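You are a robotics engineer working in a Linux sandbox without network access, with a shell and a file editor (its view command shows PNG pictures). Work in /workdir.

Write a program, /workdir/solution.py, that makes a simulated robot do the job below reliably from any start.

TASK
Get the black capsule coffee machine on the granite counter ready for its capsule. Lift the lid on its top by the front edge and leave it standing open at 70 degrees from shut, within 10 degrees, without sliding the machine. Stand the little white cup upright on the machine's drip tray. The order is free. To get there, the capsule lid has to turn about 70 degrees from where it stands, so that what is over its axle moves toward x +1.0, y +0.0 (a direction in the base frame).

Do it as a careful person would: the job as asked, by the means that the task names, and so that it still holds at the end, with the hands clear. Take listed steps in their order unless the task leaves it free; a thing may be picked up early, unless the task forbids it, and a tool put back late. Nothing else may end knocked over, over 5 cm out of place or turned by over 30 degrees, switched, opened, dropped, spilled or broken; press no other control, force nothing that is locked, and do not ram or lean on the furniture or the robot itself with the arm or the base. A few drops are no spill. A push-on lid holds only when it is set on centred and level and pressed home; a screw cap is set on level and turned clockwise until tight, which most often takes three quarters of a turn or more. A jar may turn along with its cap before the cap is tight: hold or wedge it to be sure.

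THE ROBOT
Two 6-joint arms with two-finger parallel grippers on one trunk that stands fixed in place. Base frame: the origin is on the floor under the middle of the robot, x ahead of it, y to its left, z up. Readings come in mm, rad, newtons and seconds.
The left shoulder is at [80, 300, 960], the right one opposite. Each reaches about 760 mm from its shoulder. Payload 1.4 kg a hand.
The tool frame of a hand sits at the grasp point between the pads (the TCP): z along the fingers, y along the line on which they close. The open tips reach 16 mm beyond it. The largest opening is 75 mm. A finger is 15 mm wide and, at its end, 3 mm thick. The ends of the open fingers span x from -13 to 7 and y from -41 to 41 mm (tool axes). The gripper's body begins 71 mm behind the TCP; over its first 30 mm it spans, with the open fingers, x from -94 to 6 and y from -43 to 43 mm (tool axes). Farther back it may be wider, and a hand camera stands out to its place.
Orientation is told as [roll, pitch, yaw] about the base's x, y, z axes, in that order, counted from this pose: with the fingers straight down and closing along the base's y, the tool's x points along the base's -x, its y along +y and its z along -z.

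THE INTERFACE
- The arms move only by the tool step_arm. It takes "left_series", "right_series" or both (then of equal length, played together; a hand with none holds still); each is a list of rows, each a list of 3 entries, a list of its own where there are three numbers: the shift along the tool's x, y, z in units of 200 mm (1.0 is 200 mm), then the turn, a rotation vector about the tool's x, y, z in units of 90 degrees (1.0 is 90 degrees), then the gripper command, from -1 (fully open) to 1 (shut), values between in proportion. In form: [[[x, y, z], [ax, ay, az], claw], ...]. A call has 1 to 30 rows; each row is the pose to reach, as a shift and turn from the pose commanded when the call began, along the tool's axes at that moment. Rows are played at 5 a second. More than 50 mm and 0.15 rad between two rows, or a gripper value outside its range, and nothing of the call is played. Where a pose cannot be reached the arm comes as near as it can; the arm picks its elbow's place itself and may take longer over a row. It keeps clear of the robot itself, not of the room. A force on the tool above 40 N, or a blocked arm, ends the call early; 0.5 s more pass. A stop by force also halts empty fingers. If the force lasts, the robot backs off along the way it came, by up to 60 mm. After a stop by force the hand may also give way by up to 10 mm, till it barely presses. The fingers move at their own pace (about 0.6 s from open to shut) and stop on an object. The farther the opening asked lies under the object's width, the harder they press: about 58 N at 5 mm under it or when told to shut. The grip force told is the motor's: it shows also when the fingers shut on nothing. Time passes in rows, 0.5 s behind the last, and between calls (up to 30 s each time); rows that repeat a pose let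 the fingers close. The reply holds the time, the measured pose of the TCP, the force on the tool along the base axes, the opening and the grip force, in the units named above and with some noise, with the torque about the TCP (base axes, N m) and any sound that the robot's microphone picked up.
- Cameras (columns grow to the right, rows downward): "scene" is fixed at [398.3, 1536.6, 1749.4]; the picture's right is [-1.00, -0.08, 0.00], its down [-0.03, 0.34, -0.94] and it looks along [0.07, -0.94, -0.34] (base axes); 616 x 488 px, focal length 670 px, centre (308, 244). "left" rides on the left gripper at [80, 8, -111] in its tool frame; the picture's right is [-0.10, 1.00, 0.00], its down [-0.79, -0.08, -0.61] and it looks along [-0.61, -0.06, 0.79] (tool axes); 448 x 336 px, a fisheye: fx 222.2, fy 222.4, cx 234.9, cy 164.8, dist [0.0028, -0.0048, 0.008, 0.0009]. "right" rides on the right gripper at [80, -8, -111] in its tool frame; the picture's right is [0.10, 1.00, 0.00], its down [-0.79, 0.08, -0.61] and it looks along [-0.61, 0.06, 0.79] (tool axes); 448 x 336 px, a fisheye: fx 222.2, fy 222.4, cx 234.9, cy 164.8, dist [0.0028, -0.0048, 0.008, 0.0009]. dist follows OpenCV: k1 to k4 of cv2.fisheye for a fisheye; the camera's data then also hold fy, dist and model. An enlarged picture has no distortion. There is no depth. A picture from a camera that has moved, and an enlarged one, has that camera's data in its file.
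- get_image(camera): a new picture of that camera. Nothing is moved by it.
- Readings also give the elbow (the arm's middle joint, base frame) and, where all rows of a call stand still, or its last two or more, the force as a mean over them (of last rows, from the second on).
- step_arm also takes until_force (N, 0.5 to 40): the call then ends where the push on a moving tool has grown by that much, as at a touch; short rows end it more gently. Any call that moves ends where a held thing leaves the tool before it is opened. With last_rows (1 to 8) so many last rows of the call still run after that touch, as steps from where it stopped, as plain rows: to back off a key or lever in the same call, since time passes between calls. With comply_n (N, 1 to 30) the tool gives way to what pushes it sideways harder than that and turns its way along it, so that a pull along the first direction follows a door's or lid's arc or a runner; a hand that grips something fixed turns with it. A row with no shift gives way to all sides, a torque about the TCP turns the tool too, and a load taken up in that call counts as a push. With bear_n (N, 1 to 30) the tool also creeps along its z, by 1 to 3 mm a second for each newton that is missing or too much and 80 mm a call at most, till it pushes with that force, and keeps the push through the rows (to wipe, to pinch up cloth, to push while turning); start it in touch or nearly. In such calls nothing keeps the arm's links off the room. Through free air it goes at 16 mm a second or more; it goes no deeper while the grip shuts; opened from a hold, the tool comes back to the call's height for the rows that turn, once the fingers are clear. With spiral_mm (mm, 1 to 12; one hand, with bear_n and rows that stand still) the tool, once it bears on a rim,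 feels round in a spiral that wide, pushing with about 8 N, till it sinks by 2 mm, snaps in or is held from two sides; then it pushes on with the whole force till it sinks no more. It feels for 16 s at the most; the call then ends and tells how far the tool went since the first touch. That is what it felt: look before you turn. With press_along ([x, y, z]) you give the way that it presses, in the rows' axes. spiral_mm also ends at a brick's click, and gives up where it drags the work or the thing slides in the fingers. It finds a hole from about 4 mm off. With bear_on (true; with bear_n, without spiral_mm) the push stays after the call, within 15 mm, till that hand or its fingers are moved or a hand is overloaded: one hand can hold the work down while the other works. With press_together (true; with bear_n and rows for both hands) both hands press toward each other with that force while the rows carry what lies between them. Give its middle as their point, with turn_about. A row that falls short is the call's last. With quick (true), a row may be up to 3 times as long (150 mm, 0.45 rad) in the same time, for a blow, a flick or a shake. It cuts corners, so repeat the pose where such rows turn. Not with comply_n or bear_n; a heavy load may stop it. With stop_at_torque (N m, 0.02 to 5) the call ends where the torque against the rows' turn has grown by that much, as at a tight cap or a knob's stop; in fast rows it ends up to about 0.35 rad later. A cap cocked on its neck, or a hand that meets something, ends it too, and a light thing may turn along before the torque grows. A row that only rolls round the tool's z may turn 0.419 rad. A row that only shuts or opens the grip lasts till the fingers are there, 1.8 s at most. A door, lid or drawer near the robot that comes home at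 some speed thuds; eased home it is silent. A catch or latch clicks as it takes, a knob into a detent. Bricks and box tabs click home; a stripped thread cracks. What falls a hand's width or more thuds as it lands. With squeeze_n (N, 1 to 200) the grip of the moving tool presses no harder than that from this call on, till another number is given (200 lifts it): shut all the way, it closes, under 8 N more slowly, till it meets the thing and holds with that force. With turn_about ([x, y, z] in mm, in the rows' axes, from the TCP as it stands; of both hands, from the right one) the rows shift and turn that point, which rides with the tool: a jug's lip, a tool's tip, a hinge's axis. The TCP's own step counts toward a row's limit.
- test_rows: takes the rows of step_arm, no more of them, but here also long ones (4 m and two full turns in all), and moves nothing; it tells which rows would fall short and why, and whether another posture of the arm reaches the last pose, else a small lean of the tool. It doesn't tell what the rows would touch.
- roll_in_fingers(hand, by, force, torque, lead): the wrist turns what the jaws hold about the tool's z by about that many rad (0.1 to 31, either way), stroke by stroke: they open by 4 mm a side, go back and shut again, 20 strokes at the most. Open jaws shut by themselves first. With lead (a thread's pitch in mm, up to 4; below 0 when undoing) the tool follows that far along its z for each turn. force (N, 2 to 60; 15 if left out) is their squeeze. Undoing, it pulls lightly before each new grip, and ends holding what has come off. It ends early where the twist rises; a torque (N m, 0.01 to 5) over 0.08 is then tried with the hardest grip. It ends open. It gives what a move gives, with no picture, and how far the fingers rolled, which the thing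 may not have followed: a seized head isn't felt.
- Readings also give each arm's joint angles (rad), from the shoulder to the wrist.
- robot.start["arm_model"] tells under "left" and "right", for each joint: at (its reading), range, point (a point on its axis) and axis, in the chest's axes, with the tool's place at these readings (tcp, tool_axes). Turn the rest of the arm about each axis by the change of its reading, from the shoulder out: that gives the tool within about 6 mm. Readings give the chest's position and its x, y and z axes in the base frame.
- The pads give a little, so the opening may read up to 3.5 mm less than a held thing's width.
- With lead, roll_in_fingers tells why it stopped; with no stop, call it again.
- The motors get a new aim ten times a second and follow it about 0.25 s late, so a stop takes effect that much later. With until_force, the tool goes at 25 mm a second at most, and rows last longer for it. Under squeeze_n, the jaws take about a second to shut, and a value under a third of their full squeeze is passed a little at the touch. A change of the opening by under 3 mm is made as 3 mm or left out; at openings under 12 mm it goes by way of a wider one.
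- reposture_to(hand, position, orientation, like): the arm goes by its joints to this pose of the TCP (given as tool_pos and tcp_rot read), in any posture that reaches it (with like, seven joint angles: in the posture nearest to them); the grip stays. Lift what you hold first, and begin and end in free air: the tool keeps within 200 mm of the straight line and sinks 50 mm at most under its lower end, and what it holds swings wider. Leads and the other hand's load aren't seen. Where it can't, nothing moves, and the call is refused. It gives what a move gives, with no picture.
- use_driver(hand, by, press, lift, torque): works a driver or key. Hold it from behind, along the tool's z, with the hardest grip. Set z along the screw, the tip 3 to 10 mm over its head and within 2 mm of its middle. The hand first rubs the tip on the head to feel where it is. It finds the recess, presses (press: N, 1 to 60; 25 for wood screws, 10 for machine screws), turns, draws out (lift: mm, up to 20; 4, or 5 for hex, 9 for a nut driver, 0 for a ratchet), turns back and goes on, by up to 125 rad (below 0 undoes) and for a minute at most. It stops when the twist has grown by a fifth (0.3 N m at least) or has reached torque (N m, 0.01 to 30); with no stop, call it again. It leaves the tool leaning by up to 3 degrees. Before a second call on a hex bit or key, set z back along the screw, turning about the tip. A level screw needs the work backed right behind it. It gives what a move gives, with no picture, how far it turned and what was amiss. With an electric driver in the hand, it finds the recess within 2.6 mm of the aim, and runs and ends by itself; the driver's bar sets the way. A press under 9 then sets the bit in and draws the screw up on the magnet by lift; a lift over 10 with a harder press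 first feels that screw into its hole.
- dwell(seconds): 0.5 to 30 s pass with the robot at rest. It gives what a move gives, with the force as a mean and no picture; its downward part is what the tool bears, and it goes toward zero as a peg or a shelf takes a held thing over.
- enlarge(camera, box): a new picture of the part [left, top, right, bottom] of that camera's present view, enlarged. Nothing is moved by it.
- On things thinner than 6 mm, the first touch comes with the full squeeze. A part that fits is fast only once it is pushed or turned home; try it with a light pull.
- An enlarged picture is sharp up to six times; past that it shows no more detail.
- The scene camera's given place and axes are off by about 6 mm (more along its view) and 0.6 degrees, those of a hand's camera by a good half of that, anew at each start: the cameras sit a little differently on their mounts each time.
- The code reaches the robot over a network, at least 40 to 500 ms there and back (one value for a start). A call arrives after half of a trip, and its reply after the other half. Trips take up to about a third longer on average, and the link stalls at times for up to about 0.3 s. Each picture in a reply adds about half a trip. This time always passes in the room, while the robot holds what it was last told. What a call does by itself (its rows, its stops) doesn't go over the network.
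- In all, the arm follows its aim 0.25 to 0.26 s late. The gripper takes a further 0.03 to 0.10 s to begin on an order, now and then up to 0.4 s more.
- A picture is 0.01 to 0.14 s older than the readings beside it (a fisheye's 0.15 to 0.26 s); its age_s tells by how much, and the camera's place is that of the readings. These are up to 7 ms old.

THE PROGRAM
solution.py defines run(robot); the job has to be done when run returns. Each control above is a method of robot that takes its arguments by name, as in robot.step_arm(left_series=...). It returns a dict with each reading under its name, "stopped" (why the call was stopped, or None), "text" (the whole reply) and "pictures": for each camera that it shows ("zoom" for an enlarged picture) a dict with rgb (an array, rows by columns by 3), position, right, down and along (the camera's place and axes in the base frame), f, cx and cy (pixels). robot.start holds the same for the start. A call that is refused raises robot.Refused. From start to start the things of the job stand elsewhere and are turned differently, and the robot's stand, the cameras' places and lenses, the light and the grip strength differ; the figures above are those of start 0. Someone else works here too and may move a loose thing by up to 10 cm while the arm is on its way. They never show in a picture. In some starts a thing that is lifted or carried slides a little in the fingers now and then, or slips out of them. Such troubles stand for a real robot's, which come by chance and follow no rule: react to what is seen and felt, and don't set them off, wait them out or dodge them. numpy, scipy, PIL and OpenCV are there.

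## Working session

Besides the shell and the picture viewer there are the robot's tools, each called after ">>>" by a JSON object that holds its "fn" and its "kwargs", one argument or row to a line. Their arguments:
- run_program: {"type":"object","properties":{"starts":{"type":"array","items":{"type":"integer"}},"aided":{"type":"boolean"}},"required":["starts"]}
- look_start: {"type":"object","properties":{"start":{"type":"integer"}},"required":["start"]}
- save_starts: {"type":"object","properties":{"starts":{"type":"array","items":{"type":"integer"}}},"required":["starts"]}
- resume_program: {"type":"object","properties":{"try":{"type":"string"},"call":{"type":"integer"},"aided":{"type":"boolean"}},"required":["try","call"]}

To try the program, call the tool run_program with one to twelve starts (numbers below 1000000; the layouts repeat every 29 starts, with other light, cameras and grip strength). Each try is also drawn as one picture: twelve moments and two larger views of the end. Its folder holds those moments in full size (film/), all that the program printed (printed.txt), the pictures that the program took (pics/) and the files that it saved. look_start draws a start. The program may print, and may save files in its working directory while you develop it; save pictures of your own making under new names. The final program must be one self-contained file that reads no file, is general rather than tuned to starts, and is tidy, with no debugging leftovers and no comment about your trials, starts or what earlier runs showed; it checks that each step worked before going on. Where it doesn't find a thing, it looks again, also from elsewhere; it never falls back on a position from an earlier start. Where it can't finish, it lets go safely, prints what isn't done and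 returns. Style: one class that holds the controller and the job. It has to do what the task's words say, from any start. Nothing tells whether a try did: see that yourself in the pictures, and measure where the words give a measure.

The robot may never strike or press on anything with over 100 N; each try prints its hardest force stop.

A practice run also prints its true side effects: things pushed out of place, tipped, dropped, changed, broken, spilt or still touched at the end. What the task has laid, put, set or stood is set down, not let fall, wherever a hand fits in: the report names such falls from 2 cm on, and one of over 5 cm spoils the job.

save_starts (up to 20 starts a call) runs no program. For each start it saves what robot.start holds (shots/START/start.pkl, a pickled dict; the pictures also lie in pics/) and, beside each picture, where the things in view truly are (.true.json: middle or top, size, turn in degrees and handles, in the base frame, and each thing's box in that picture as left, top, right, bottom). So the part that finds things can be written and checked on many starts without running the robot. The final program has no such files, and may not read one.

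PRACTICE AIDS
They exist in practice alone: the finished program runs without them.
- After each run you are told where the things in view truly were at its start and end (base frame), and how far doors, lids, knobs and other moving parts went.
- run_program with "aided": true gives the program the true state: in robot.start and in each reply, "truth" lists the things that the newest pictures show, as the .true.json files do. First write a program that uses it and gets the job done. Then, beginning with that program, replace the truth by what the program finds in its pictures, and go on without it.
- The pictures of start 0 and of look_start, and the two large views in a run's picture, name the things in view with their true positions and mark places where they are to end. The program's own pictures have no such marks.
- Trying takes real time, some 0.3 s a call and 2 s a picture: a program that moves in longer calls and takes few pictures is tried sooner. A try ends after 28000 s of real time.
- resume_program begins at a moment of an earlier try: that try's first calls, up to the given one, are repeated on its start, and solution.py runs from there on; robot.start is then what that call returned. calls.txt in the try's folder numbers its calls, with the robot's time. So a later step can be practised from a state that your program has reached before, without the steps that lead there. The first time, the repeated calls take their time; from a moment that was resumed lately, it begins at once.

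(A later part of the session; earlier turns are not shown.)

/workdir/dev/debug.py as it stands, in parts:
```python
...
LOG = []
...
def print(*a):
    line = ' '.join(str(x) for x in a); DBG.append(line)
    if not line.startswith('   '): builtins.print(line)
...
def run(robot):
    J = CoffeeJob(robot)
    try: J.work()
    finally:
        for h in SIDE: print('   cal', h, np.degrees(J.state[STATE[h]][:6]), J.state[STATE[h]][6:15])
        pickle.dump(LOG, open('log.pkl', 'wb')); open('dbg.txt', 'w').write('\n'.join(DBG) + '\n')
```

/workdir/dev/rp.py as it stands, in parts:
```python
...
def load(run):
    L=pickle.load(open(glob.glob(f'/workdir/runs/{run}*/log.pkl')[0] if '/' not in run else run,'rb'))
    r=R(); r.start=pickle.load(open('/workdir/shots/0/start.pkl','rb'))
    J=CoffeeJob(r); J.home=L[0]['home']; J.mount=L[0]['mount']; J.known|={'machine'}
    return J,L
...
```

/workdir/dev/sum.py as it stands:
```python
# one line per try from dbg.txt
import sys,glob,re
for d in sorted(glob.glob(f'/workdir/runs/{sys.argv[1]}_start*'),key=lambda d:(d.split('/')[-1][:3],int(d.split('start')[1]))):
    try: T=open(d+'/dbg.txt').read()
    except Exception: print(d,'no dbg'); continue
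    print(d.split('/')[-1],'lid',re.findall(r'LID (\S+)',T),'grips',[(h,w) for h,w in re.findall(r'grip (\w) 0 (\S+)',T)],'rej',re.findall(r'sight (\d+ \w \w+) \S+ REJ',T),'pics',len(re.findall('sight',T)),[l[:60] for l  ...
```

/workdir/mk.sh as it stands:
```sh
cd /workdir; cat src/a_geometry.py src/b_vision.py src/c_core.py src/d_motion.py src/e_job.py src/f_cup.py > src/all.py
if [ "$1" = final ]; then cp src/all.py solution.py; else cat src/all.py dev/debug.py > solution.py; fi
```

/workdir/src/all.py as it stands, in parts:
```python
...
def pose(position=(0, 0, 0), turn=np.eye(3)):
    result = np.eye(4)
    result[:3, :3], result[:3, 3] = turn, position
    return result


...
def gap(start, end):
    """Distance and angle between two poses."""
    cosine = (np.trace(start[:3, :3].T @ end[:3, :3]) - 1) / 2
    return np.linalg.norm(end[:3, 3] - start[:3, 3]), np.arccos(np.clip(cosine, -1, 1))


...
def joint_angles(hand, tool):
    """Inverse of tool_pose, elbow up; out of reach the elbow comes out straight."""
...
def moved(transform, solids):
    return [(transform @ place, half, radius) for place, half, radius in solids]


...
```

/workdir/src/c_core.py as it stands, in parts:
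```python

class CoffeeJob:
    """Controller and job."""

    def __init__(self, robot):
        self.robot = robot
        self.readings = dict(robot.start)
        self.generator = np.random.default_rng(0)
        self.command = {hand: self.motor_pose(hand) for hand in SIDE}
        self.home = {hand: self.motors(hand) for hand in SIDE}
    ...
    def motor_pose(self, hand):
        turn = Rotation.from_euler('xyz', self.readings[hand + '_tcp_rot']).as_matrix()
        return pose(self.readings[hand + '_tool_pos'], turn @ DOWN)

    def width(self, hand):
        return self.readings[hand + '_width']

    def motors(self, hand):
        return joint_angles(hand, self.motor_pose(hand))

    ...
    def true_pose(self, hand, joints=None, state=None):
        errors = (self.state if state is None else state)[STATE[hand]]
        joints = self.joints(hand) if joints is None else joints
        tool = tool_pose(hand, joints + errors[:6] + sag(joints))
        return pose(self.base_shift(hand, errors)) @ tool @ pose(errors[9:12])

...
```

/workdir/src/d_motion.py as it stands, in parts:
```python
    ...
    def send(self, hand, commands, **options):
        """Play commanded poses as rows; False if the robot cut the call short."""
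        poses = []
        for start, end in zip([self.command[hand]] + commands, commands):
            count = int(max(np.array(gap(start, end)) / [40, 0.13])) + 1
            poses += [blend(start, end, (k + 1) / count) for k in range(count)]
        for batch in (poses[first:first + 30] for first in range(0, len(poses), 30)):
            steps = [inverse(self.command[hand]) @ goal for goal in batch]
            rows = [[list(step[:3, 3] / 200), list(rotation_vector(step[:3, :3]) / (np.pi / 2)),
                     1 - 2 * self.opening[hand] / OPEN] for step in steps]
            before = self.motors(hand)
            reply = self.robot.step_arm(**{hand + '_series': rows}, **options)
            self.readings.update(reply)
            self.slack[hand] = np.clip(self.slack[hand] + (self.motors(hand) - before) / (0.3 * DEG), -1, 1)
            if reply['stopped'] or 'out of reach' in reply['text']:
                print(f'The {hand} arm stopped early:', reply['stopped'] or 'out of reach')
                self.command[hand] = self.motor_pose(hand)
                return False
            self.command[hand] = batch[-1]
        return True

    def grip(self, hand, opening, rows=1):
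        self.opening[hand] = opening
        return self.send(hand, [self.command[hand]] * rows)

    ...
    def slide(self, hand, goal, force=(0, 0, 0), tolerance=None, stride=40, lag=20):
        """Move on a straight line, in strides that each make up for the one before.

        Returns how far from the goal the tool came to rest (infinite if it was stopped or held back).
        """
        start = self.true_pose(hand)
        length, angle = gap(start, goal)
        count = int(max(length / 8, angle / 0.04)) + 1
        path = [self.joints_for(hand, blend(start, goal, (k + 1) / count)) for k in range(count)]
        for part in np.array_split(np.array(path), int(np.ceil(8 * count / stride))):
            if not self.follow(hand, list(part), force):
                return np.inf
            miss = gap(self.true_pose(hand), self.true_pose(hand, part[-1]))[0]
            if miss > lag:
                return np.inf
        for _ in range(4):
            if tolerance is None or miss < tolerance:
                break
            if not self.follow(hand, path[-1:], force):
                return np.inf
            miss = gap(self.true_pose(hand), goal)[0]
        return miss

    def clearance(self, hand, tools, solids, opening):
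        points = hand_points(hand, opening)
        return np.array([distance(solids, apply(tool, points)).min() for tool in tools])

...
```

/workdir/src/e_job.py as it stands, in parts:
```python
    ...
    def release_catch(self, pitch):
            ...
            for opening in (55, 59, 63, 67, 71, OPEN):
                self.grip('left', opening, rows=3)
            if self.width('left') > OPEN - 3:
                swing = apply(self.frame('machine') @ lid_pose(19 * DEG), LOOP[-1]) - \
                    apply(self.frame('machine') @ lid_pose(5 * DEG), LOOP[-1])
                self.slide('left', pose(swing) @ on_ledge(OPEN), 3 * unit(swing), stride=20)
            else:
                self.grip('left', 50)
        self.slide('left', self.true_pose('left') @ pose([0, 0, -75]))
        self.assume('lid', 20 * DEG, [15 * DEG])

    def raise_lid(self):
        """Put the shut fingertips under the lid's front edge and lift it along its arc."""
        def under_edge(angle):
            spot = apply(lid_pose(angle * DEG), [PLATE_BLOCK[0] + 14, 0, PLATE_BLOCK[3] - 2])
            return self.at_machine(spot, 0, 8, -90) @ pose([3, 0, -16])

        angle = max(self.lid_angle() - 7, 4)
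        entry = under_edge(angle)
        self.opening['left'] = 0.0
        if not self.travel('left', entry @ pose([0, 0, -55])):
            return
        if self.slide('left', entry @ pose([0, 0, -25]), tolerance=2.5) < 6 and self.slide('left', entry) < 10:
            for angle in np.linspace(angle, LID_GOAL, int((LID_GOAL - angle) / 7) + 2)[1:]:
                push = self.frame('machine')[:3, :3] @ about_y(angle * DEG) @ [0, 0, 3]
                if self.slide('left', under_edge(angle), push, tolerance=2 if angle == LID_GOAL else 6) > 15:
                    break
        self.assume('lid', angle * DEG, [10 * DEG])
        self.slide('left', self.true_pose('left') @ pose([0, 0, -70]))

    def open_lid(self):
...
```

```bash
cd /workdir; python -c "
import pickle,numpy as np
s=pickle.load(open('/workdir/shots/0/start.pkl','rb'))
m=s['arm_model']['left']; print(m)" | cut -c1-1500; cat > solution.py <<'EOF'
import numpy as np
def show(r):
    print(r['time_s'], r['left_tool_pos'], r['left_tcp_rot'], np.round(np.degrees(r['left_joint angles']),1), r['left_ft_force'], r['left_width'], r['stopped'] if 'stopped' in r else '')
    print('    ',[l for l in r['text'].split('\n') if not l.startswith(('left_', 'right_', 'time_s', 'chest', 'left joints', 'right joints', 'stops so far'))] if 'text' in r else '')
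def run(robot):
    show(robot.start)
    for op in (55,59,63,67,71,75):
        show(robot.step_arm(left_series=[[[0,0,0],[0,0,0],1-2*op/75]]*3))
    show(robot.step_arm(left_series=[[[0,0,-.05],[0,0,0],-1]]*3))
    show(robot.step_arm(left_series=[[[0,0,-.1],[0,0,0],-1]]*3))
    show(robot.step_arm(left_series=[[[0,0,-.1],[0,0,0],-1]]*3))
EOF
```

```text
{'at': [0.00559, 0.46583, 0.0, 1.62316, 1.05383, 1.56294, -0.00611], 'range': [[-2.58309, 3.01942], [-1.53589, 2.05949], [0.0, 0.0], [0.03491, 3.05433], [-1.53589, 1.53589], [0.03491, 3.10669], [-2.05949, 2.05949]], 'point': [[60.0, 300.0, -40.9], [80.0, 299.9, 0.0], [80.0, 299.9, 0.0], [198.6, 299.2, 235.9], [441.1, 297.8, 166.6], [480.5, 297.6, 92.6], [441.0, 297.6, 57.3]], 'axis': [[0.0, 0.0, -1.0], [0.0056, 1.0, 0.0], [0.0, 0.0, 0.0], [0.0056, 1.0, 0.0], [0.0056, 1.0, 0.0], [1.0, -0.0056, -0.0013], [0.0014, 0.0079, 1.0]], 'slides': [False, False, False, False, False, False, False], 'tcp': [396.8, 297.1, -73.6], 'tool_axes': [[-0.9999, 0.0116, 0.0013], [0.0116, 0.9999, -0.0079], [-0.0014, -0.0079, -1.0]]}
```

>>> {"fn": "resume_program", "kwargs": {
  "try": "runs/031_start25",
  "call": 26
}}

```text
start 25: the program ran to its end; ended at 66 s after 9 calls; force stops 0; side effects: none; picture: runs/032_start25/film.png
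truly, at the start (base frame, mm): capsule lid middle [608.0, 150.0, 1139.0], turned to -0.0 degrees (shut 0.0, open 75.0); espresso cup middle [530.0, -201.0, 944.0], turned -136.0 degrees; coffee machine drip tray top [557.0, 150.0, 932.0], turned -90.0 degrees; detergent drawer middle [545.0, -265.0, 795.0], slid to 0.0 (shut 0.0, open 150.0); washer program dial middle [476.0, -442.0, 805.0], turned to -0.0 degrees (shut 0.0, open 310.0); washer hot wash button middle [484.0, -552.0, 772.0], slid to -0.0 (shut 0.0, open 2.0); mild roast capsule middle [670.0, -150.0, 928.0], turned 0.0 degrees; capsule coffee machine middle [667.0, 150.0, 1017.0], turned -90.0 degrees; washer fast spin button middle [484.0, -600.0, 772.0], slid to -0.0 (shut 0.0, open 2.0); washer extra rinse button middle [484.0, -648.0, 772.0], slid to -0.0 (shut 0.0, open 2.0); utensil drawer middle [694.0, 75.0, 784.0], slid to 0.0 (shut 0.0, open 440.0); water tank middle [780.0, 150.0, 1012.0], turned -90.0 degrees; washer power button middle [484.0, -712.0, 830.0], slid to -0.0 (shut 0.0, open 2.0); washer start button middle [484.0, -712.0, 785.0], slid to -0.0 (shut 0.0, open 2.0); washer door middle [483.0, -457.0, 475.0], turned to 0.0 degrees (shut 0.0, open 120.0)
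truly, at the end (base frame, mm): capsule lid middle [608.0, 150.0, 1139.0], turned to -0.0 degrees (shut 0.0, open 75.0); espresso cup middle [530.0, -201.0, 944.0], turned -136.0 degrees; coffee machine drip tray top [557.0, 150.0, 932.0], turned -90.0 degrees; espresso button middle [541.0, 185.0, 1102.0], slid to -0.0 (shut 0.0, open 2.0); long coffee button middle [541.0, 113.0, 1102.0], slid to -0.0 (shut 0.0, open 2.0); capsule coffee machine middle [667.0, 150.0, 1017.0], turned -90.0 degrees; water tank middle [780.0, 150.0, 1012.0], turned -90.0 degrees; detergent drawer middle [545.0, -265.0, 795.0], slid to 0.0 (shut 0.0, open 150.0); coffee machine cord middle [854.0, 71.0, 949.0]; mild roast capsule middle [670.0, -150.0, 928.0], turned 0.0 degrees; utensil drawer middle [694.0, 75.0, 784.0], slid to 0.0 (shut 0.0, open 440.0); juicer speed dial middle [938.0, 148.0, 1020.0], turned to 0.0 degrees (shut 0.0, open 100.0)
truly, parts that move: capsule lid turns from 0 (shut) to 75 (open) degrees: -0 at the start, -0 to 4.1 on the way, -0 at the end; detergent drawer slides from 0 (shut) to 150 (open) mm: 0 at the start, 0 to 0 on the way, 0 at the end; washer program dial turns from 0 (shut) to 310 (open) degrees: -0 at the start, -0 to -0 on the way, -0 at the end; washer hot wash button slides from 0 (shut) to 2 (open) mm: -0 at the start, -0 to -0 on the way, -0 at the end; washer fast spin button slides from 0 (shut) to 2 (open) mm: -0 at the start, -0 to -0 on the way, -0 at the end; washer extra rinse button slides from 0 (shut) to 2 (open) mm: -0 at the start, -0 to -0 on the way, -0 at the end; utensil drawer slides from 0 (shut) to 440 (open) mm: 0 at the start, 0 to 0 on the way, 0 at the end; washer power button slides from 0 (shut) to 2 (open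) mm: -0 at the start, -0 to -0 on the way, -0 at the end
53.9 [557.2, 143.0, 1167.1] [-0.991, 0.038, 1.534] [ 16.2  11.7   0.   73.8  38.2 100.5  99.6] [-7.8, 1.1, 1.0] 49.9 None
     []
55.5 [556.9, 140.6, 1171.3] [-1.002, 0.047, 1.526] [ 16.3  11.7   0.   73.5  38.  100.   99.7] [-0.5, -0.3, -0.4] 55.0 None
     ["left hand out of reach, approached as far as the arm can: row 1 (row 1: the arm can't take that pose from this posture; short by 0.0 mm and 0.07 rad)"]
56.9 [557.5, 140.5, 1172.5] [-1.007, 0.047, 1.525] [ 16.3  11.6   0.   73.4  37.7 100.1  99.7] [-0.1, -0.9, 0.2] 58.9 None
     []
58.2 [557.8, 140.4, 1173.9] [-1.012, 0.049, 1.525] [ 16.3  11.6   0.   73.5  37.5 100.1  99.7] [-0.2, -0.6, 0.3] 61.9 None
     []
59.6 [557.4, 140.3, 1174.2] [-1.012, 0.047, 1.524] [ 16.3  11.5   0.   73.4  37.6 100.1  99.6] [-1.9, 0.8, 0.1] 63.3 None
     []
60.9 [558.1, 140.5, 1177.5] [-1.021, 0.049, 1.525] [ 16.3  11.5   0.   73.1  37.5 100.2  99.6] [0.3, 0.0, 1.4] 71.0 None
     []
62.1 [558.6, 140.6, 1179.3] [-1.025, 0.05, 1.527] [ 16.3  11.5   0.   73.   37.3 100.2  99.7] [0.1, 0.5, 0.5] 74.5 None
     []
63.3 [556.9, 143.8, 1178.8] [-1.065, 0.072, 1.508] [15.4  9.1  0.  78.2 32.  98.3 99.3] [-0.4, -2.6, 7.0] 74.4 None
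     []
64.4 [548.5, 146.8, 1180.2] [-1.065, 0.075, 1.515] [15.4  7.   0.  80.3 31.9 98.6 99.7] [5.5, -2.7, 4.4] 74.8 None
     ['heard: click']
65.6 [528.9, 152.1, 1170.6] [-0.996, 0.056, 1.525] [15.6  4.8  0.  81.5 37.1 99.2 99.8] [3.9, -0.1, 2.1] 75.0 None
     []
```

```bash
cd /workdir; cat > solution.py <<'EOF'
import numpy as np
def show(r):
    print(r['time_s'], r['left_tool_pos'], r['left_tcp_rot'], np.round(np.degrees(r['left_joint angles']),1), r['left_ft_force'], r['left_width'], r['stopped'] if 'stopped' in r else '',[l for l in r['text'].split('\n') if not l.startswith(('left_', 'right_', 'time_s', 'chest', 'left joints', 'right joints', 'stops so far'))] if 'text' in r else '')
def run(robot):
    show(robot.start)
    g=1-2*50/75
    for sh in ([0,0,0],[0,0,-.001],[0,0,.001],[0,0,-.05],[.05,0,0],[0,.05,0],[0,0,.05]):
        print(sh, robot.test_rows(left_series=[[sh,[0,0,0],g]])['text'][:300])
    show(robot.step_arm(left_series=[[[0,0,0],[0,0,0],g]]*1))
    print(robot.test_rows(left_series=[[[0,0,0],[0,0,0],g]])['text'][:300])
    for k in range(5):
        show(robot.step_arm(left_series=[[[0,0,-.1],[0,0,0],g]]*3))
EOF
```

```text
(no output)
```

>>> {"fn": "resume_program", "kwargs": {
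  "try": "runs/031_start25",
  "call": 26
}}

```text
start 25: the program ran to its end; ended at 61 s after 14 calls; force stops 0; side effects: none; picture: runs/033_start25/film.png
truly, at the start (base frame, mm): capsule lid middle [608.0, 150.0, 1139.0], turned to -0.0 degrees (shut 0.0, open 75.0); espresso cup middle [530.0, -201.0, 944.0], turned -136.0 degrees; coffee machine drip tray top [557.0, 150.0, 932.0], turned -90.0 degrees; detergent drawer middle [545.0, -265.0, 795.0], slid to 0.0 (shut 0.0, open 150.0); washer program dial middle [476.0, -442.0, 805.0], turned to -0.0 degrees (shut 0.0, open 310.0); washer hot wash button middle [484.0, -552.0, 772.0], slid to -0.0 (shut 0.0, open 2.0); mild roast capsule middle [670.0, -150.0, 928.0], turned 0.0 degrees; capsule coffee machine middle [667.0, 150.0, 1017.0], turned -90.0 degrees; washer fast spin button middle [484.0, -600.0, 772.0], slid to -0.0 (shut 0.0, open 2.0); washer extra rinse button middle [484.0, -648.0, 772.0], slid to -0.0 (shut 0.0, open 2.0); utensil drawer middle [694.0, 75.0, 784.0], slid to 0.0 (shut 0.0, open 440.0); water tank middle [780.0, 150.0, 1012.0], turned -90.0 degrees; washer power button middle [484.0, -712.0, 830.0], slid to -0.0 (shut 0.0, open 2.0); washer start button middle [484.0, -712.0, 785.0], slid to -0.0 (shut 0.0, open 2.0); washer door middle [483.0, -457.0, 475.0], turned to 0.0 degrees (shut 0.0, open 120.0)
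truly, at the end (base frame, mm): capsule lid middle [608.0, 150.0, 1139.0], turned to -0.0 degrees (shut 0.0, open 75.0); espresso cup middle [530.0, -201.0, 944.0], turned -136.0 degrees; coffee machine drip tray top [557.0, 150.0, 932.0], turned -90.0 degrees; espresso button middle [541.0, 186.0, 1102.0], slid to -0.0 (shut 0.0, open 2.0); long coffee button middle [541.0, 114.0, 1102.0], slid to -0.0 (shut 0.0, open 2.0); capsule coffee machine middle [667.0, 150.0, 1017.0], turned -90.0 degrees; water tank middle [780.0, 150.0, 1012.0], turned -90.0 degrees; detergent drawer middle [545.0, -265.0, 795.0], slid to 0.0 (shut 0.0, open 150.0); mild roast capsule middle [670.0, -150.0, 928.0], turned 0.0 degrees; coffee machine cord middle [854.0, 71.0, 949.0]
truly, parts that move: capsule lid turns from 0 (shut) to 75 (open) degrees: -0 at the start, -0 to -0 on the way, -0 at the end; detergent drawer slides from 0 (shut) to 150 (open) mm: 0 at the start, 0 to 0 on the way, 0 at the end; washer program dial turns from 0 (shut) to 310 (open) degrees: -0 at the start, -0 to -0 on the way, -0 at the end; washer hot wash button slides from 0 (shut) to 2 (open) mm: -0 at the start, -0 to -0 on the way, -0 at the end; washer fast spin button slides from 0 (shut) to 2 (open) mm: -0 at the start, -0 to -0 on the way, -0 at the end; washer extra rinse button slides from 0 (shut) to 2 (open) mm: -0 at the start, -0 to -0 on the way, -0 at the end; utensil drawer slides from 0 (shut) to 440 (open) mm: 0 at the start, 0 to 0 on the way, 0 at the end; washer power button slides from 0 (shut) to 2 (open) mm: -0 at the start, -0 to -0 on the way, -0 at the end
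53.9 [557.2, 143.0, 1167.1] [-0.991, 0.038, 1.534] [ 16.2  11.7   0.   73.8  38.2 100.5  99.6] [-7.8, 1.1, 1.0] 49.9 None []
[0, 0, 0] every row is in reach
[0, 0, -0.001] every row is in reach
[0, 0, 0.001] every row is in reach
[0, 0, -0.05] every row is in reach
[0.05, 0, 0] every row is in reach
[0, 0.05, 0] every row is in reach
[0, 0, 0.05] every row is in reach
55.0 [557.2, 143.0, 1167.1] [-0.991, 0.038, 1.534] [ 16.2  11.7   0.   73.8  38.2 100.5  99.6] [-9.3, 0.9, -0.5] 49.9 None []
every row is in reach
56.2 [555.4, 145.2, 1168.5] [-0.993, 0.038, 1.55] [ 16.3  11.2   0.   74.1  38.5 101.4 100.2] [4.3, -1.0, 4.4] 49.8 None []
57.4 [538.3, 150.0, 1166.2] [-0.949, 0.017, 1.56] [ 16.7   9.2   0.   74.6  42.8 102.5 100.3] [4.4, -0.5, 3.0] 49.9 None []
58.6 [520.7, 151.6, 1180.0] [-0.953, 0.012, 1.559] [ 17.3   6.4   0.   74.6  45.5 103.  100.4] [3.8, -0.5, 3.1] 49.9 None []
59.7 [503.5, 151.7, 1190.5] [-0.95, 0.01, 1.557] [ 18.2   3.8   0.   74.7  48.3 103.8 100.8] [3.2, 0.1, 2.1] 49.9 None []
60.9 [487.7, 152.3, 1197.0] [-0.937, 0.007, 1.557] [ 19.    1.9   0.   74.4  51.3 104.3 101.3] [1.1, 1.3, -1.0] 49.9 None []
```

```bash
cd /workdir; cat > solution.py <<'EOF'
import numpy as np
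def show(r):
    print(r['time_s'], r['left_tool_pos'], r['left_tcp_rot'], np.round(np.degrees(r['left_joint angles']),1), r['left_ft_force'], r['left_width'], r['stopped'] if 'stopped' in r else '',[l for l in r['text'].split('\n') if not l.startswith(('left_', 'right_', 'time_s', 'chest', 'left joints', 'right joints', 'stops so far'))] if 'text' in r else '')
    return r
def run(robot):
    g=1-2*55/75
    r=show(robot.step_arm(left_series=[[[0,0,0],[0,0,0],g]]*3))
    print(r['text'])
    show(robot.reposture_to(hand='left',position=r['left_tool_pos'],orientation=r['left_tcp_rot'],like=r['left_joint angles']))
    show(robot.step_arm(left_series=[[[0,0,0],[0,0,0],g]]*3))
    for k in range(2):
        r=show(robot.step_arm(left_series=[[[0,0,-.25],[0,0,0],g]]*3))
    show(robot.reposture_to(hand='left',position=r['left_tool_pos'],orientation=r['left_tcp_rot'],like=r['left_joint angles']))
EOF
```

```text
(no output)
```

>>> {"fn": "resume_program", "kwargs": {
  "try": "runs/031_start25",
  "call": 26
}}

```text
start 25: the program ran to its end; ended at 61 s after 6 calls; force stops 0; side effects: none; picture: runs/034_start25/film.png
truly, at the start (base frame, mm): capsule lid middle [608.0, 150.0, 1139.0], turned to -0.0 degrees (shut 0.0, open 75.0); espresso cup middle [530.0, -201.0, 944.0], turned -136.0 degrees; coffee machine drip tray top [557.0, 150.0, 932.0], turned -90.0 degrees; detergent drawer middle [545.0, -265.0, 795.0], slid to 0.0 (shut 0.0, open 150.0); washer program dial middle [476.0, -442.0, 805.0], turned to -0.0 degrees (shut 0.0, open 310.0); washer hot wash button middle [484.0, -552.0, 772.0], slid to -0.0 (shut 0.0, open 2.0); mild roast capsule middle [670.0, -150.0, 928.0], turned 0.0 degrees; capsule coffee machine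 middle [667.0, 150.0, 1017.0], turned -90.0 degrees; washer fast spin button middle [484.0, -600.0, 772.0], slid to -0.0 (shut 0.0, open 2.0); washer extra rinse button middle [484.0, -648.0, 772.0], slid to -0.0 (shut 0.0, open 2.0); utensil drawer middle [694.0, 75.0, 784.0], slid to 0.0 (shut 0.0, open 440.0); water tank middle [780.0, 150.0, 1012.0], turned -90.0 degrees; washer power button middle [484.0, -712.0, 830.0], slid to -0.0 (shut 0.0, open 2.0); washer start button middle [484.0, -712.0, 785.0], slid to -0.0 (shut 0.0, open 2.0); washer door middle [483.0, -457.0, 475.0], turned to 0.0 degrees (shut 0.0, open 120.0)
truly, at the end (base frame, mm): capsule lid middle [608.0, 150.0, 1139.0], turned to -0.0 degrees (shut 0.0, open 75.0); espresso cup middle [530.0, -201.0, 944.0], turned -136.0 degrees; coffee machine drip tray top [557.0, 150.0, 932.0], turned -90.0 degrees; long coffee button middle [541.0, 114.0, 1102.0], slid to -0.0 (shut 0.0, open 2.0); espresso button middle [541.0, 186.0, 1102.0], slid to -0.0 (shut 0.0, open 2.0); capsule coffee machine middle [667.0, 150.0, 1017.0], turned -90.0 degrees; detergent drawer middle [545.0, -265.0, 795.0], slid to 0.0 (shut 0.0, open 150.0); water tank middle [780.0, 150.0, 1012.0], turned -90.0 degrees; mild roast capsule middle [670.0, -150.0, 928.0], turned 0.0 degrees
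truly, parts that move: capsule lid turns from 0 (shut) to 75 (open) degrees: -0 at the start, -0 to -0 on the way, -0 at the end; detergent drawer slides from 0 (shut) to 150 (open) mm: 0 at the start, 0 to 0 on the way, 0 at the end; washer program dial turns from 0 (shut) to 310 (open) degrees: -0 at the start, -0 to -0 on the way, -0 at the end; washer hot wash button slides from 0 (shut) to 2 (open) mm: -0 at the start, -0 to -0 on the way, -0 at the end; washer fast spin button slides from 0 (shut) to 2 (open) mm: -0 at the start, -0 to -0 on the way, -0 at the end; washer extra rinse button slides from 0 (shut) to 2 (open) mm: -0 at the start, -0 to -0 on the way, -0 at the end; utensil drawer slides from 0 (shut) to 440 (open) mm: 0 at the start, 0 to 0 on the way, 0 at the end; washer power button slides from 0 (shut) to 2 (open) mm: -0 at the start, -0 to -0 on the way, -0 at the end
55.5 [556.9, 140.6, 1171.3] [-1.002, 0.047, 1.526] [ 16.3  11.7   0.   73.5  38.  100.   99.7] [-0.5, -0.3, -0.4] 55.0 None ["left hand out of reach, approached as far as the arm can: row 1 (row 1: the arm can't take that pose from this posture; short by 0.0 mm and 0.07 rad)"]
time_s: 55.5
left_tool_pos: [556.9, 140.6, 1171.3]
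left_tcp_rot: [-1.002, 0.047, 1.526]
left_ft_force: [-0.5, -0.3, -0.4]
left_mean force: [-0.98, 0.02, -0.9]
left_wrist_torque: [-0.02, -0.05, -0.02]
left_width: 55.0
left_gripper_force: 0.0
left_joint angles: [0.284, 0.204, 0.0, 1.283, 0.663, 1.745, 1.74]
left_elbow: [129.8, 278.9, 1219.1]
left hand out of reach, approached as far as the arm can: row 1 (row 1: the arm can't take that pose from this posture; short by 0.0 mm and 0.07 rad)
right_tool_pos: [368.0, -352.9, 1138.3]
right_tcp_rot: [-0.661, -1.482, 0.676]
right_ft_force: [0.5, 0.1, 0.9]
right_mean force: [0.81, -0.16, 1.43]
right_wrist_torque: [0.04, 0.04, 0.02]
right_width: 0.0
right_gripper_force: 43.7
right_joint angles: [-0.344, -0.784, 0.0, 2.386, 0.044, 1.216, -0.082]
right_elbow: [-97.1, -243.9, 1147.1]
left joints allow a turn about the tool's z of: [3.84, -0.175]
chest position: [-0.1, 0.1, 959.9]
chest axes: [[1.0, 0.0, 0.0], [0.0, 1.0, 0.0], [0.0, 0.0, 1.0]]
56.3 [556.7, 140.4, 1171.1] [-1.002, 0.047, 1.526] [ 16.3  11.7   0.   73.5  38.1 100.   99.7] [-0.1, 0.1, -0.6] 55.0 None []
57.4 [556.7, 140.3, 1171.1] [-1.002, 0.047, 1.524] [ 16.3  11.7   0.   73.4  38.1 100.   99.7] [0.3, 0.0, 0.0] 55.0 None []
58.6 [517.7, 143.3, 1202.8] [-1.014, 0.049, 1.52] [ 17.7   5.1   0.   74.   43.5 101.  100.3] [3.1, -0.6, 3.4] 55.0 None []
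59.7 [474.4, 146.4, 1227.8] [-1.011, 0.049, 1.519] [ 19.6  -1.1   0.   73.7  50.3 102.5 101.3] [2.6, 1.0, 2.5] 55.0 None []
60.5 [474.8, 146.4, 1227.4] [-1.011, 0.049, 1.519] [ 19.5  -1.1   0.   73.8  50.2 102.5 101.3] [-0.4, 0.5, -0.2] 55.0 None []
```

```bash
cd /workdir; python dev/sum.py 031 | cut -c1-200; grep -B9 -A3 'met something' runs/031_start13/dbg.txt | cut -c1-150; python - <<'EOF'
import glob,re,numpy as np
for d in sorted(glob.glob('/workdir/runs/031_*')):
    v=[];s=[]
    for l in open(d+'/dbg.txt'):
        if 'stride' in l:
            a=re.findall(r'\[([^\]]*)\]',l); e=np.array(a[1].split(),float); p=np.array(a[0].split(),float)
            if float(l.split()[-1])>50 and abs(p[1])<112 and p[2]>58: v.append(round(np.linalg.norm(e)))
        if 'sunk' in l: s.append(round(float(l.split()[-1])))
    print(d[-7:],v,'sunk',s)
EOF
```

```text
031_start12 lid ['-0.1', '24.4', '70.3', '71.5'] grips [('r', '8.2'), ('l', '64.0')] rej [] pics 28 []
031_start13 lid ['0.2', '24.3', '69.5', '69.7'] grips [('r', '8.8'), ('l', '62.7'), ('l', '62.7'), ('l', '62.0')] rej [] pics 48 ['The cup has met something.', 'The cup has met something.']
031_start15 lid ['0.3', '24.9', '70.6', '70.9'] grips [('r', '8.9'), ('l', '63.5'), ('l', '60.2')] rej [] pics 46 ['The cup has slid 6 mm down in the fingers.']
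031_start16 lid ['0.2', '25.7', '73.0', '73.2'] grips [('r', '8.6'), ('l', '60.8')] rej [] pics 30 []
031_start17 lid ['0.2', '23.9', '69.2', '69.4'] grips [('r', '9.0'), ('l', '62.2')] rej [] pics 32 []
031_start19 lid ['0.2', '24.0', '67.9', '68.1'] grips [('r', '8.8'), ('l', '62.9')] rej [] pics 26 []
031_start22 lid ['0.1', '24.7', '72.1', '72.3'] grips [('l', '63.4'), ('l', '63.6')] rej [] pics 49 ['The left arm stopped early: stopped in row 1 (left hand): th', 'The fingers have no firm hold on t
031_start23 lid ['0.4', '25.5', '70.1', '70.5'] grips [('l', '63.5')] rej [] pics 19 []
031_start25 lid ['0.1'] grips [('r', '9.0'), ('r', '63.4')] rej ['8 l lid', '9 l lid', '10 r machine', '11 r machine', '12 r machine', '16 r machine', '17 r machine', '18 r machine', '19 l machine', '
031_start26 lid ['0.1', '24.0', '69.2', '69.5'] grips [('l', '63.1')] rej ['11 r machine', '14 l machine'] pics 23 []
   slide l [  11.6 -139.    44.5] err [-0.7 -0.6  2.4] 2.5 F [ 0.3  0.2 -3.9] w 62.7 t 181.9
   pic 21
   sunk 1.0
      stride [  29.4 -111.4   60.5] [-1.1  0.1 -1. ] 62.7
   slide l [  30.5 -111.5   61.5] err [-1.1  0.1 -1. ] 1.5 F [-6.   5.7 -0.4] w 62.7 t 183.9
   pic 22
   sunk 1.0
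      stride [ 30.3 -93.6  50.2] [  0.2   2.1 -10.7] 62.7
   slide l [34.5 -1.5 63.5] err [ -4.9 -92.1 -13.3] inf F [ 5.1 -4.7 -2. ] w 62.7 t 185.4
The cup has met something.
      stride [  28.3 -110.3   58. ] [-1.   1.1 -2.5] 62.7
   slide l [  29.4 -111.4   60.5] err [-1.   1.1 -2.5] 2.9 F [-5.7  6.  -0.2] w 62.7 t 186.7
      stride [  27.6 -109.    52.6] [-0.3  1.  -1.4] 62.7
--
   slide l [  29.7 -110.5   44.8] err [-0.9 -0.8  1.6] 2.0 F [ 3.9 -3.2 -3.2] w 62.7 t 251.7
   pic 29
   sunk 2.0
      stride [  30.3 -109.3   59.5] [-0.9 -0.3 -2.3] 62.7
   slide l [  31.2 -109.    61.8] err [-0.9 -0.3 -2.3] 2.5 F [-5.   7.1 -1.9] w 62.7 t 253.4
   pic 30
   sunk 2.0
      stride [ 31.1 -91.8  49.6] [  0.2   1.8 -10.5] 62.7
   slide l [35.2  1.  63.8] err [ -4.8 -92.7 -14.2] inf F [ 6.2 -7.3 -4. ] w 62.7 t 254.8
The cup has met something.
      stride [  28.8 -109.4   57.2] [-1.5 -0.1 -2.3] 62.7
   slide l [  30.3 -109.3   59.5] err [-1.5 -0.1 -2.3] 2.8 F [-4.6  5.9 -2.7] w 62.7 t 256.2
      stride [  28.4 -109.    54.2] [-0.  -0.   1.1] 62.7
start12 [1, 8, 1, 2, 2, 1, 1, 1, 1, 0] sunk [-1, -1, 0, 0, 0, 0]
start13 [1, 2, 5, 3, 2, 0, 2, 3, 3, 3] sunk [2, 2, 1, 1, 2, 2, 2, 2, 2, 2]
start15 [5, 1, 3, 1, 3, 1, 1, 0, 0, 3, 4, 7, 2, 2, 3, 2, 2, 2] sunk [-2, -2, 6, 0, 0, 0, 0, 3, 3, 3, 3]
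start16 [2, 4, 1, 2, 2, 1, 1, 2, 2] sunk [0, 0, -1, -1, -1, -1]
start17 [5, 1, 1, 1, 3, 0, 1, 2, 1, 2] sunk [0, 0, 1, 1, 1, 1]
start19 [1, 1, 1, 1, 1, 2, 5, 2] sunk [0, -1, 2, 1, 0, 1]
start22 [1, 5, 1, 1, 2, 4, 1, 1, 2] sunk [-1, 1, 1, 1, 1]
start23 [1, 1, 1, 1, 1, 1, 2, 2, 3] sunk [-6, 0, 0, 0]
start25 [1, 2, 2, 2, 2, 1, 2, 2, 2] sunk [-2, -2, -2, -2, -2, -2]
start26 [1, 1, 1, 1, 1, 2, 1, 1, 2] sunk [0, 0, 0, 0]
```

```bash
cd /workdir; grep -n "PLAN\|slid \|stands_at\|grip\|cup 0\|cup 1\|TRAVEL\|find_cup False" runs/031_start15/dbg.txt | tail -n +9 | cut -c1-150 | head -40
```

```text
44:   sight 10 r cup 0.94 OK [592.4 -70.6]
48:   sight 11 r cup 0.85 OK [591.4 -71.3]
50:   PLAN right az 0 open 34 grasp [-1.5 28.  53. ] pitch 42 from [591.4 -71.3 915.7] to [522.  -41.  915.7] turn 80 handle [260.  21.]
53:   sight 12 r cup 0.92 OK [590.8 -70.6]
55:   PLAN right az 0 open 34 grasp [-1.5 28.  53. ] pitch 42 from [590.8 -70.6 915.7] to [522.  -40.9 915.7] turn 80 handle [260.   31.7]
56:   sight 13 r cup 0.83 OK [590.4 -70.7]
58:   stands_at True
61:   grip r 0 8.9 51.7 [  85.  -142.    53.3] F [-2.6 -2.   0.2]
86:   grip r 34 33.8 0.0 [  -9.9 -134.6   53.1] F [3.5 0.6 3.6]
90:   sight 16 r cup 1.0 OK [524.2 -39.5]
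94:   sight 17 r cup 0.79 OK [523.5 -40.1]
98:   sight 18 r cup 0.94 OK [523.2 -40.8]
100:   PLAN left az -10 open 75.0 grasp [-4.9  0.9 33. ] pitch 12 from [523.2 -40.8 915.6] to [547.1  98.5 932.6] turn 10 handle [350.   11.2]
104:   sight 20 l cup 0.98 OK [522.2 -39.8]
106:   PLAN left az -10 open 75.0 grasp [-4.9  0.9 33. ] pitch 12 from [522.2 -39.8 915.6] to [547.6  98.3 932.6] turn 10 handle [350.   11.2]
107:   sight 21 l cup 0.83 OK [523. -39.]
109:   stands_at True
112:   grip l 0 63.5 51.8 [  12.7 -136.8   33. ] F [-3.2  1.9  0.7]
118:The cup has slid 6 mm down in the fingers.
146:   grip l 75.0 74.5 0.0 [37.3 -1.9 63. ] F [ 0.3 -0.4  0.1]
150:   sight 27 l cup 0.94 OK [539.5  95.8]
154:   sight 28 l cup 0.81 OK [540.4  97.2]
158:   sight 29 l cup 0.98 OK [538.9  95.4]
162:   sight 30 l cup 0.88 OK [539.5  96.1]
166:   sight 31 l cup 0.96 OK [539.   95.8]
170:   sight 32 l cup 0.96 OK [538.7  95.8]
172:   PLAN left az -10 open 75.0 grasp [-4.9  0.9 33. ] pitch 12 from [538.7  95.8 932.6] to [551.5  98.5 932.6] turn 10 handle [330.    8.9]
176:   sight 34 l cup 0.94 OK [538.9  95.5]
178:   PLAN left az -10 open 75.0 grasp [-4.9  0.9 33. ] pitch 12 from [538.9  95.5 932.6] to [551.6  98.5 932.6] turn 10 handle [330.    8.9]
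179:   sight 35 l cup 0.94 OK [538.7  95.2]
181:   stands_at True
184:   grip l 0 60.2 51.9 [28.  -2.4 49.9] F [-2.9  1.1  0.9]
212:   grip l 75.0 75.1 0.1 [42.6  1.3 49.4] F [-0.3 -0.9  2.8]
216:   sight 40 l cup 0.88 OK [555.6  98.8]
```

```bash
cd /workdir; python - <<'EOF'
def sub(f,a,b):
    s=open(f).read(); assert s.count(a)==1,(f,a); open(f,'w').write(s.replace(a,b))
sub('src/d_motion.py',"""                self.command[hand] = self.motor_pose(hand)
                return False
            self.command[hand] = batch[-1]
        return True
""","""                self.relax(hand)
                return False
            self.command[hand] = batch[-1]
        return True

    def relax(self, hand):
        \"\"\"Command the very pose that the arm is in: it stops pushing, and its command is known again.\"\"\"
        self.command[hand] = self.motor_pose(hand)
        position, turn, joints = (self.readings[hand + key] for key in ('_tool_pos', '_tcp_rot', '_joint angles'))
        self.readings.update(self.robot.reposture_to(hand=hand, position=position, orientation=turn, like=joints))
""")
sub('src/d_motion.py',"""            miss = gap(self.true_pose(hand), self.true_pose(hand, part[-1]))[0]
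            if miss > lag:
                return np.inf
""","""            short = (self.true_pose(hand, part[-1]) - self.true_pose(hand))[:3, 3]
            miss = np.linalg.norm(short)
            if miss > 20 or short @ (goal - start)[:3, 3] > lag * length:
                self.relax(hand)
                return np.inf
""")
sub('src/d_motion.py',"""    def clearance(self""","""    def draw_back(self, hand, length):
        \"\"\"Pull the fingers straight out of the work; no other move is safe until they are out.\"\"\"
        goal = self.true_pose(hand) @ pose([0, 0, -length])
        for _ in range(3):
            if self.slide(hand, goal, tolerance=10) < 15:
                return
            self.grip(hand, self.opening[hand] / 2, rows=2)
        raise HandCaught(f'the {hand} hand is caught')

    def clearance(self""")
sub('src/e_job.py',"""        self.slide('left', self.true_pose('left') @ pose([0, 0, -75]))
""","""        self.draw_back('left', 75)
""")
sub('src/e_job.py',"""        self.slide('left', self.true_pose('left') @ pose([0, 0, -70]))
""","""        self.draw_back('left', 70)
""")
sub('src/c_core.py',"""class CoffeeJob:""","""class HandCaught(Exception):
    \"\"\"A hand cannot be got clear, so nothing more may be moved.\"\"\"


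class CoffeeJob:""")
sub('src/f_cup.py',"lag=10)","lag=8)")
sub('dev/debug.py',"def run(robot):\n    J = CoffeeJob(robot)\n","""MOVES = []
_send0 = CoffeeJob.send
def _send1(J, hand, commands, **k):
    c0, m0 = joint_angles(hand, J.command[hand]), J.motors(hand)
    r = _send0(J, hand, commands, **k)
    import sys
    f = sys._getframe(); names = []
    while f: names.append(f.f_code.co_name); f = f.f_back
    MOVES.append(dict(hand=hand, c0=c0, m0=m0, cs=[joint_angles(hand, c) for c in commands], m1=J.motors(hand), ok=r, names=names, t=J.readings['time_s'], w=J.width(hand)))
    return r
CoffeeJob.send = _send1
def run(robot):
    J = CoffeeJob(robot)
""")
sub('dev/debug.py',"pickle.dump(LOG, open('log.pkl', 'wb'));","pickle.dump(LOG, open('log.pkl', 'wb')); pickle.dump(MOVES, open('moves.pkl', 'wb'));")
EOF
sh mk.sh
```

```text
(no output)
```

>>> {"fn": "run_program", "kwargs": {
  "starts": [25,13,28]
}}

```text
start 25: the program ran to its end; ended at 222 s after 145 calls; force stops 0; side effects: none; picture: runs/035_start25/film.png
truly, at the start (base frame, mm): capsule lid middle [608.0, 150.0, 1139.0], turned to -0.0 degrees (shut 0.0, open 75.0); espresso cup middle [530.0, -201.0, 944.0], turned -136.0 degrees; coffee machine drip tray top [557.0, 150.0, 932.0], turned -90.0 degrees; detergent drawer middle [545.0, -265.0, 795.0], slid to 0.0 (shut 0.0, open 150.0); washer program dial middle [476.0, -442.0, 805.0], turned to -0.0 degrees (shut 0.0, open 310.0); washer hot wash button middle [484.0, -552.0, 772.0], slid to -0.0 (shut 0.0, open 2.0); mild roast capsule middle [670.0, -150.0, 928.0], turned 0.0 degrees; capsule coffee machine middle [667.0, 150.0, 1017.0], turned -90.0 degrees; washer fast spin button middle [484.0, -600.0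, 772.0], slid to -0.0 (shut 0.0, open 2.0); washer extra rinse button middle [484.0, -648.0, 772.0], slid to -0.0 (shut 0.0, open 2.0); utensil drawer middle [694.0, 75.0, 784.0], slid to 0.0 (shut 0.0, open 440.0); water tank middle [780.0, 150.0, 1012.0], turned -90.0 degrees; washer power button middle [484.0, -712.0, 830.0], slid to -0.0 (shut 0.0, open 2.0); washer start button middle [484.0, -712.0, 785.0], slid to -0.0 (shut 0.0, open 2.0); washer door middle [483.0, -457.0, 475.0], turned to 0.0 degrees (shut 0.0, open 120.0)
truly, at the end (base frame, mm): capsule lid middle [657.0, 150.0, 1182.0], turned to 71.6 degrees (shut 0.0, open 75.0); espresso cup middle [552.0, 147.0, 960.0], turned 171.0 degrees; coffee machine drip tray top [557.0, 150.0, 932.0], turned -90.0 degrees; espresso button middle [541.0, 186.0, 1102.0], slid to -0.0 (shut 0.0, open 2.0); long coffee button middle [541.0, 114.0, 1102.0], slid to -0.0 (shut 0.0, open 2.0); capsule coffee machine middle [667.0, 150.0, 1017.0], turned -90.0 degrees; mild roast capsule middle [670.0, -150.0, 928.0], turned 0.0 degrees; water tank middle [780.0, 150.0, 1012.0], turned -90.0 degrees
truly, parts that move: capsule lid turns from 0 (shut) to 75 (open) degrees: -0 at the start, -0 to 71.6 on the way, 71.6 at the end; detergent drawer slides from 0 (shut) to 150 (open) mm: 0 at the start, 0 to 0 on the way, 0 at the end; washer program dial turns from 0 (shut) to 310 (open) degrees: -0 at the start, -0 to -0 on the way, -0 at the end; washer hot wash button slides from 0 (shut) to 2 (open) mm: -0 at the start, -0 to -0 on the way, -0 at the end; washer fast spin button slides from 0 (shut) to 2 (open) mm: -0 at the start, -0 to -0 on the way, -0 at the end; washer extra rinse button slides from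 0 (shut) to 2 (open) mm: -0 at the start, -0 to -0 on the way, -0 at the end; utensil drawer slides from 0 (shut) to 440 (open) mm: 0 at the start, 0 to 0 on the way, 0 at the end; washer power button slides from 0 (shut) to 2 (open) mm: -0 at the start, -0 to -0 on the way, -0 at the end
The left arm stopped early: out of reach
The cup is no longer where it stood.
The cup has slid 14 mm down in the fingers.
The lid stands open at 72 degrees.
The cup stands on the drip tray.

start 13: the program ran to its end; ended at 191 s after 110 calls; force stops 0; side effects: none; picture: runs/035_start13/film.png
truly, at the start (base frame, mm): capsule lid middle [608.0, 100.0, 1139.0], turned to -0.0 degrees (shut 0.0, open 75.0); espresso cup middle [555.0, -74.0, 944.0], turned 142.0 degrees; coffee machine drip tray top [557.0, 100.0, 932.0], turned -90.0 degrees; detergent drawer middle [545.0, -315.0, 795.0], slid to 0.0 (shut 0.0, open 150.0); washer program dial middle [476.0, -492.0, 805.0], turned to -0.0 degrees (shut 0.0, open 310.0); espresso button middle [541.0, 136.0, 1102.0], slid to -0.0 (shut 0.0, open 2.0); washer hot wash button middle [484.0, -602.0, 772.0], slid to -0.0 (shut 0.0, open 2.0); long coffee button middle [541.0, 64.0, 1102.0], slid to -0.0 (shut 0.0, open 2.0); capsule coffee machine middle [667.0, 100.0, 1017.0], turned -90.0 degrees; washer fast spin button middle [484.0, -650.0, 772.0], slid to -0.0 (shut 0.0, open 2.0); utensil drawer middle [694.0, 25.0, 784.0], slid to 0.0 (shut 0.0, open 440.0); washer extra rinse button middle [484.0, -698.0, 772.0], slid to -0.0 (shut 0.0, open 2.0); water tank middle [780.0, 100.0, 1012.0], turned -90.0 degrees
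truly, at the end (base frame, mm): capsule lid middle [654.0, 100.0, 1182.0], turned to 69.2 degrees (shut 0.0, open 75.0); espresso cup middle [540.0, 103.0, 960.0], turned 165.0 degrees; coffee machine drip tray top [557.0, 100.0, 932.0], turned -90.0 degrees; espresso button middle [541.0, 136.0, 1102.0], slid to -0.0 (shut 0.0, open 2.0); long coffee button middle [541.0, 64.0, 1102.0], slid to -0.0 (shut 0.0, open 2.0); mild roast capsule middle [670.0, -200.0, 928.0], turned 0.0 degrees; capsule coffee machine middle [667.0, 100.0, 1017.0], turned -90.0 degrees
truly, parts that move: capsule lid turns from 0 (shut) to 75 (open) degrees: -0 at the start, -0 to 69.2 on the way, 69.2 at the end; detergent drawer slides from 0 (shut) to 150 (open) mm: 0 at the start, 0 to 0 on the way, 0 at the end; washer program dial turns from 0 (shut) to 310 (open) degrees: -0 at the start, -0 to -0 on the way, -0 at the end; espresso button slides from 0 (shut) to 2 (open) mm: -0 at the start, -0 to -0 on the way, -0 at the end; washer hot wash button slides from 0 (shut) to 2 (open) mm: -0 at the start, -0 to -0 on the way, -0 at the end; long coffee button slides from 0 (shut) to 2 (open) mm: -0 at the start, -0 to -0 on the way, -0 at the end; washer fast spin button slides from 0 (shut) to 2 (open) mm: -0 at the start, -0 to -0 on the way, -0 at the end; utensil drawer slides from 0 (shut) to 440 (open) mm: 0 at the start, 0 to 0 on the way, 0 at the end
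The cup is no longer where it stood.
The lid stands open at 70 degrees.
The cup stands on the drip tray.

start 28: the program ran to its end; ended at 199 s after 114 calls; force stops 0; side effects: none; picture: runs/035_start28/film.png
truly, at the start (base frame, mm): capsule lid middle [608.0, 100.0, 1139.0], turned to -0.0 degrees (shut 0.0, open 75.0); espresso cup middle [532.0, -235.0, 944.0], turned 3.0 degrees; coffee machine drip tray top [557.0, 100.0, 932.0], turned -90.0 degrees; detergent drawer middle [545.0, -315.0, 795.0], slid to 0.0 (shut 0.0, open 150.0); washer program dial middle [476.0, -492.0, 805.0], turned to -0.0 degrees (shut 0.0, open 310.0); long coffee button middle [541.0, 64.0, 1102.0], slid to -0.0 (shut 0.0, open 2.0); capsule coffee machine middle [667.0, 100.0, 1017.0], turned -90.0 degrees; washer hot wash button middle [484.0, -602.0, 772.0], slid to -0.0 (shut 0.0, open 2.0); mild roast capsule middle [670.0, -200.0, 928.0], turned 0.0 degrees; washer fast spin button middle [484.0, -650.0, 772.0], slid to -0.0 (shut 0.0, open 2.0); utensil drawer middle [694.0, 25.0, 784.0], slid to 0.0 (shut 0.0, open 440.0); water tank middle [780.0, 100.0, 1012.0], turned -90.0 degrees
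truly, at the end (base frame, mm): capsule lid middle [656.0, 100.0, 1182.0], turned to 70.7 degrees (shut 0.0, open 75.0); espresso cup middle [559.0, 100.0, 960.0], turned -7.0 degrees; coffee machine drip tray top [557.0, 100.0, 932.0], turned -90.0 degrees; espresso button middle [541.0, 135.0, 1102.0], slid to -0.0 (shut 0.0, open 2.0); long coffee button middle [541.0, 63.0, 1102.0], slid to -0.0 (shut 0.0, open 2.0); mild roast capsule middle [670.0, -200.0, 928.0], turned 0.0 degrees; capsule coffee machine middle [667.0, 100.0, 1017.0], turned -90.0 degrees
truly, parts that move: capsule lid turns from 0 (shut) to 75 (open) degrees: -0 at the start, -0 to 70.7 on the way, 70.7 at the end; detergent drawer slides from 0 (shut) to 150 (open) mm: 0 at the start, 0 to 0 on the way, 0 at the end; washer program dial turns from 0 (shut) to 310 (open) degrees: -0 at the start, -0 to -0 on the way, -0 at the end; long coffee button slides from 0 (shut) to 2 (open) mm: -0 at the start, -0 to -0 on the way, -0 at the end; washer hot wash button slides from 0 (shut) to 2 (open) mm: -0 at the start, -0 to -0 on the way, -0 at the end; washer fast spin button slides from 0 (shut) to 2 (open) mm: -0 at the start, -0 to -0 on the way, -0 at the end; utensil drawer slides from 0 (shut) to 440 (open) mm: 0 at the start, 0 to 0 on the way, 0 at the end; espresso button slides from 0 (shut) to 2 (open) mm: -0 at the start, -0 to -0 on the way, -0 at the end
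The lid stands open at 71 degrees.
The cup stands on the drip tray.
```

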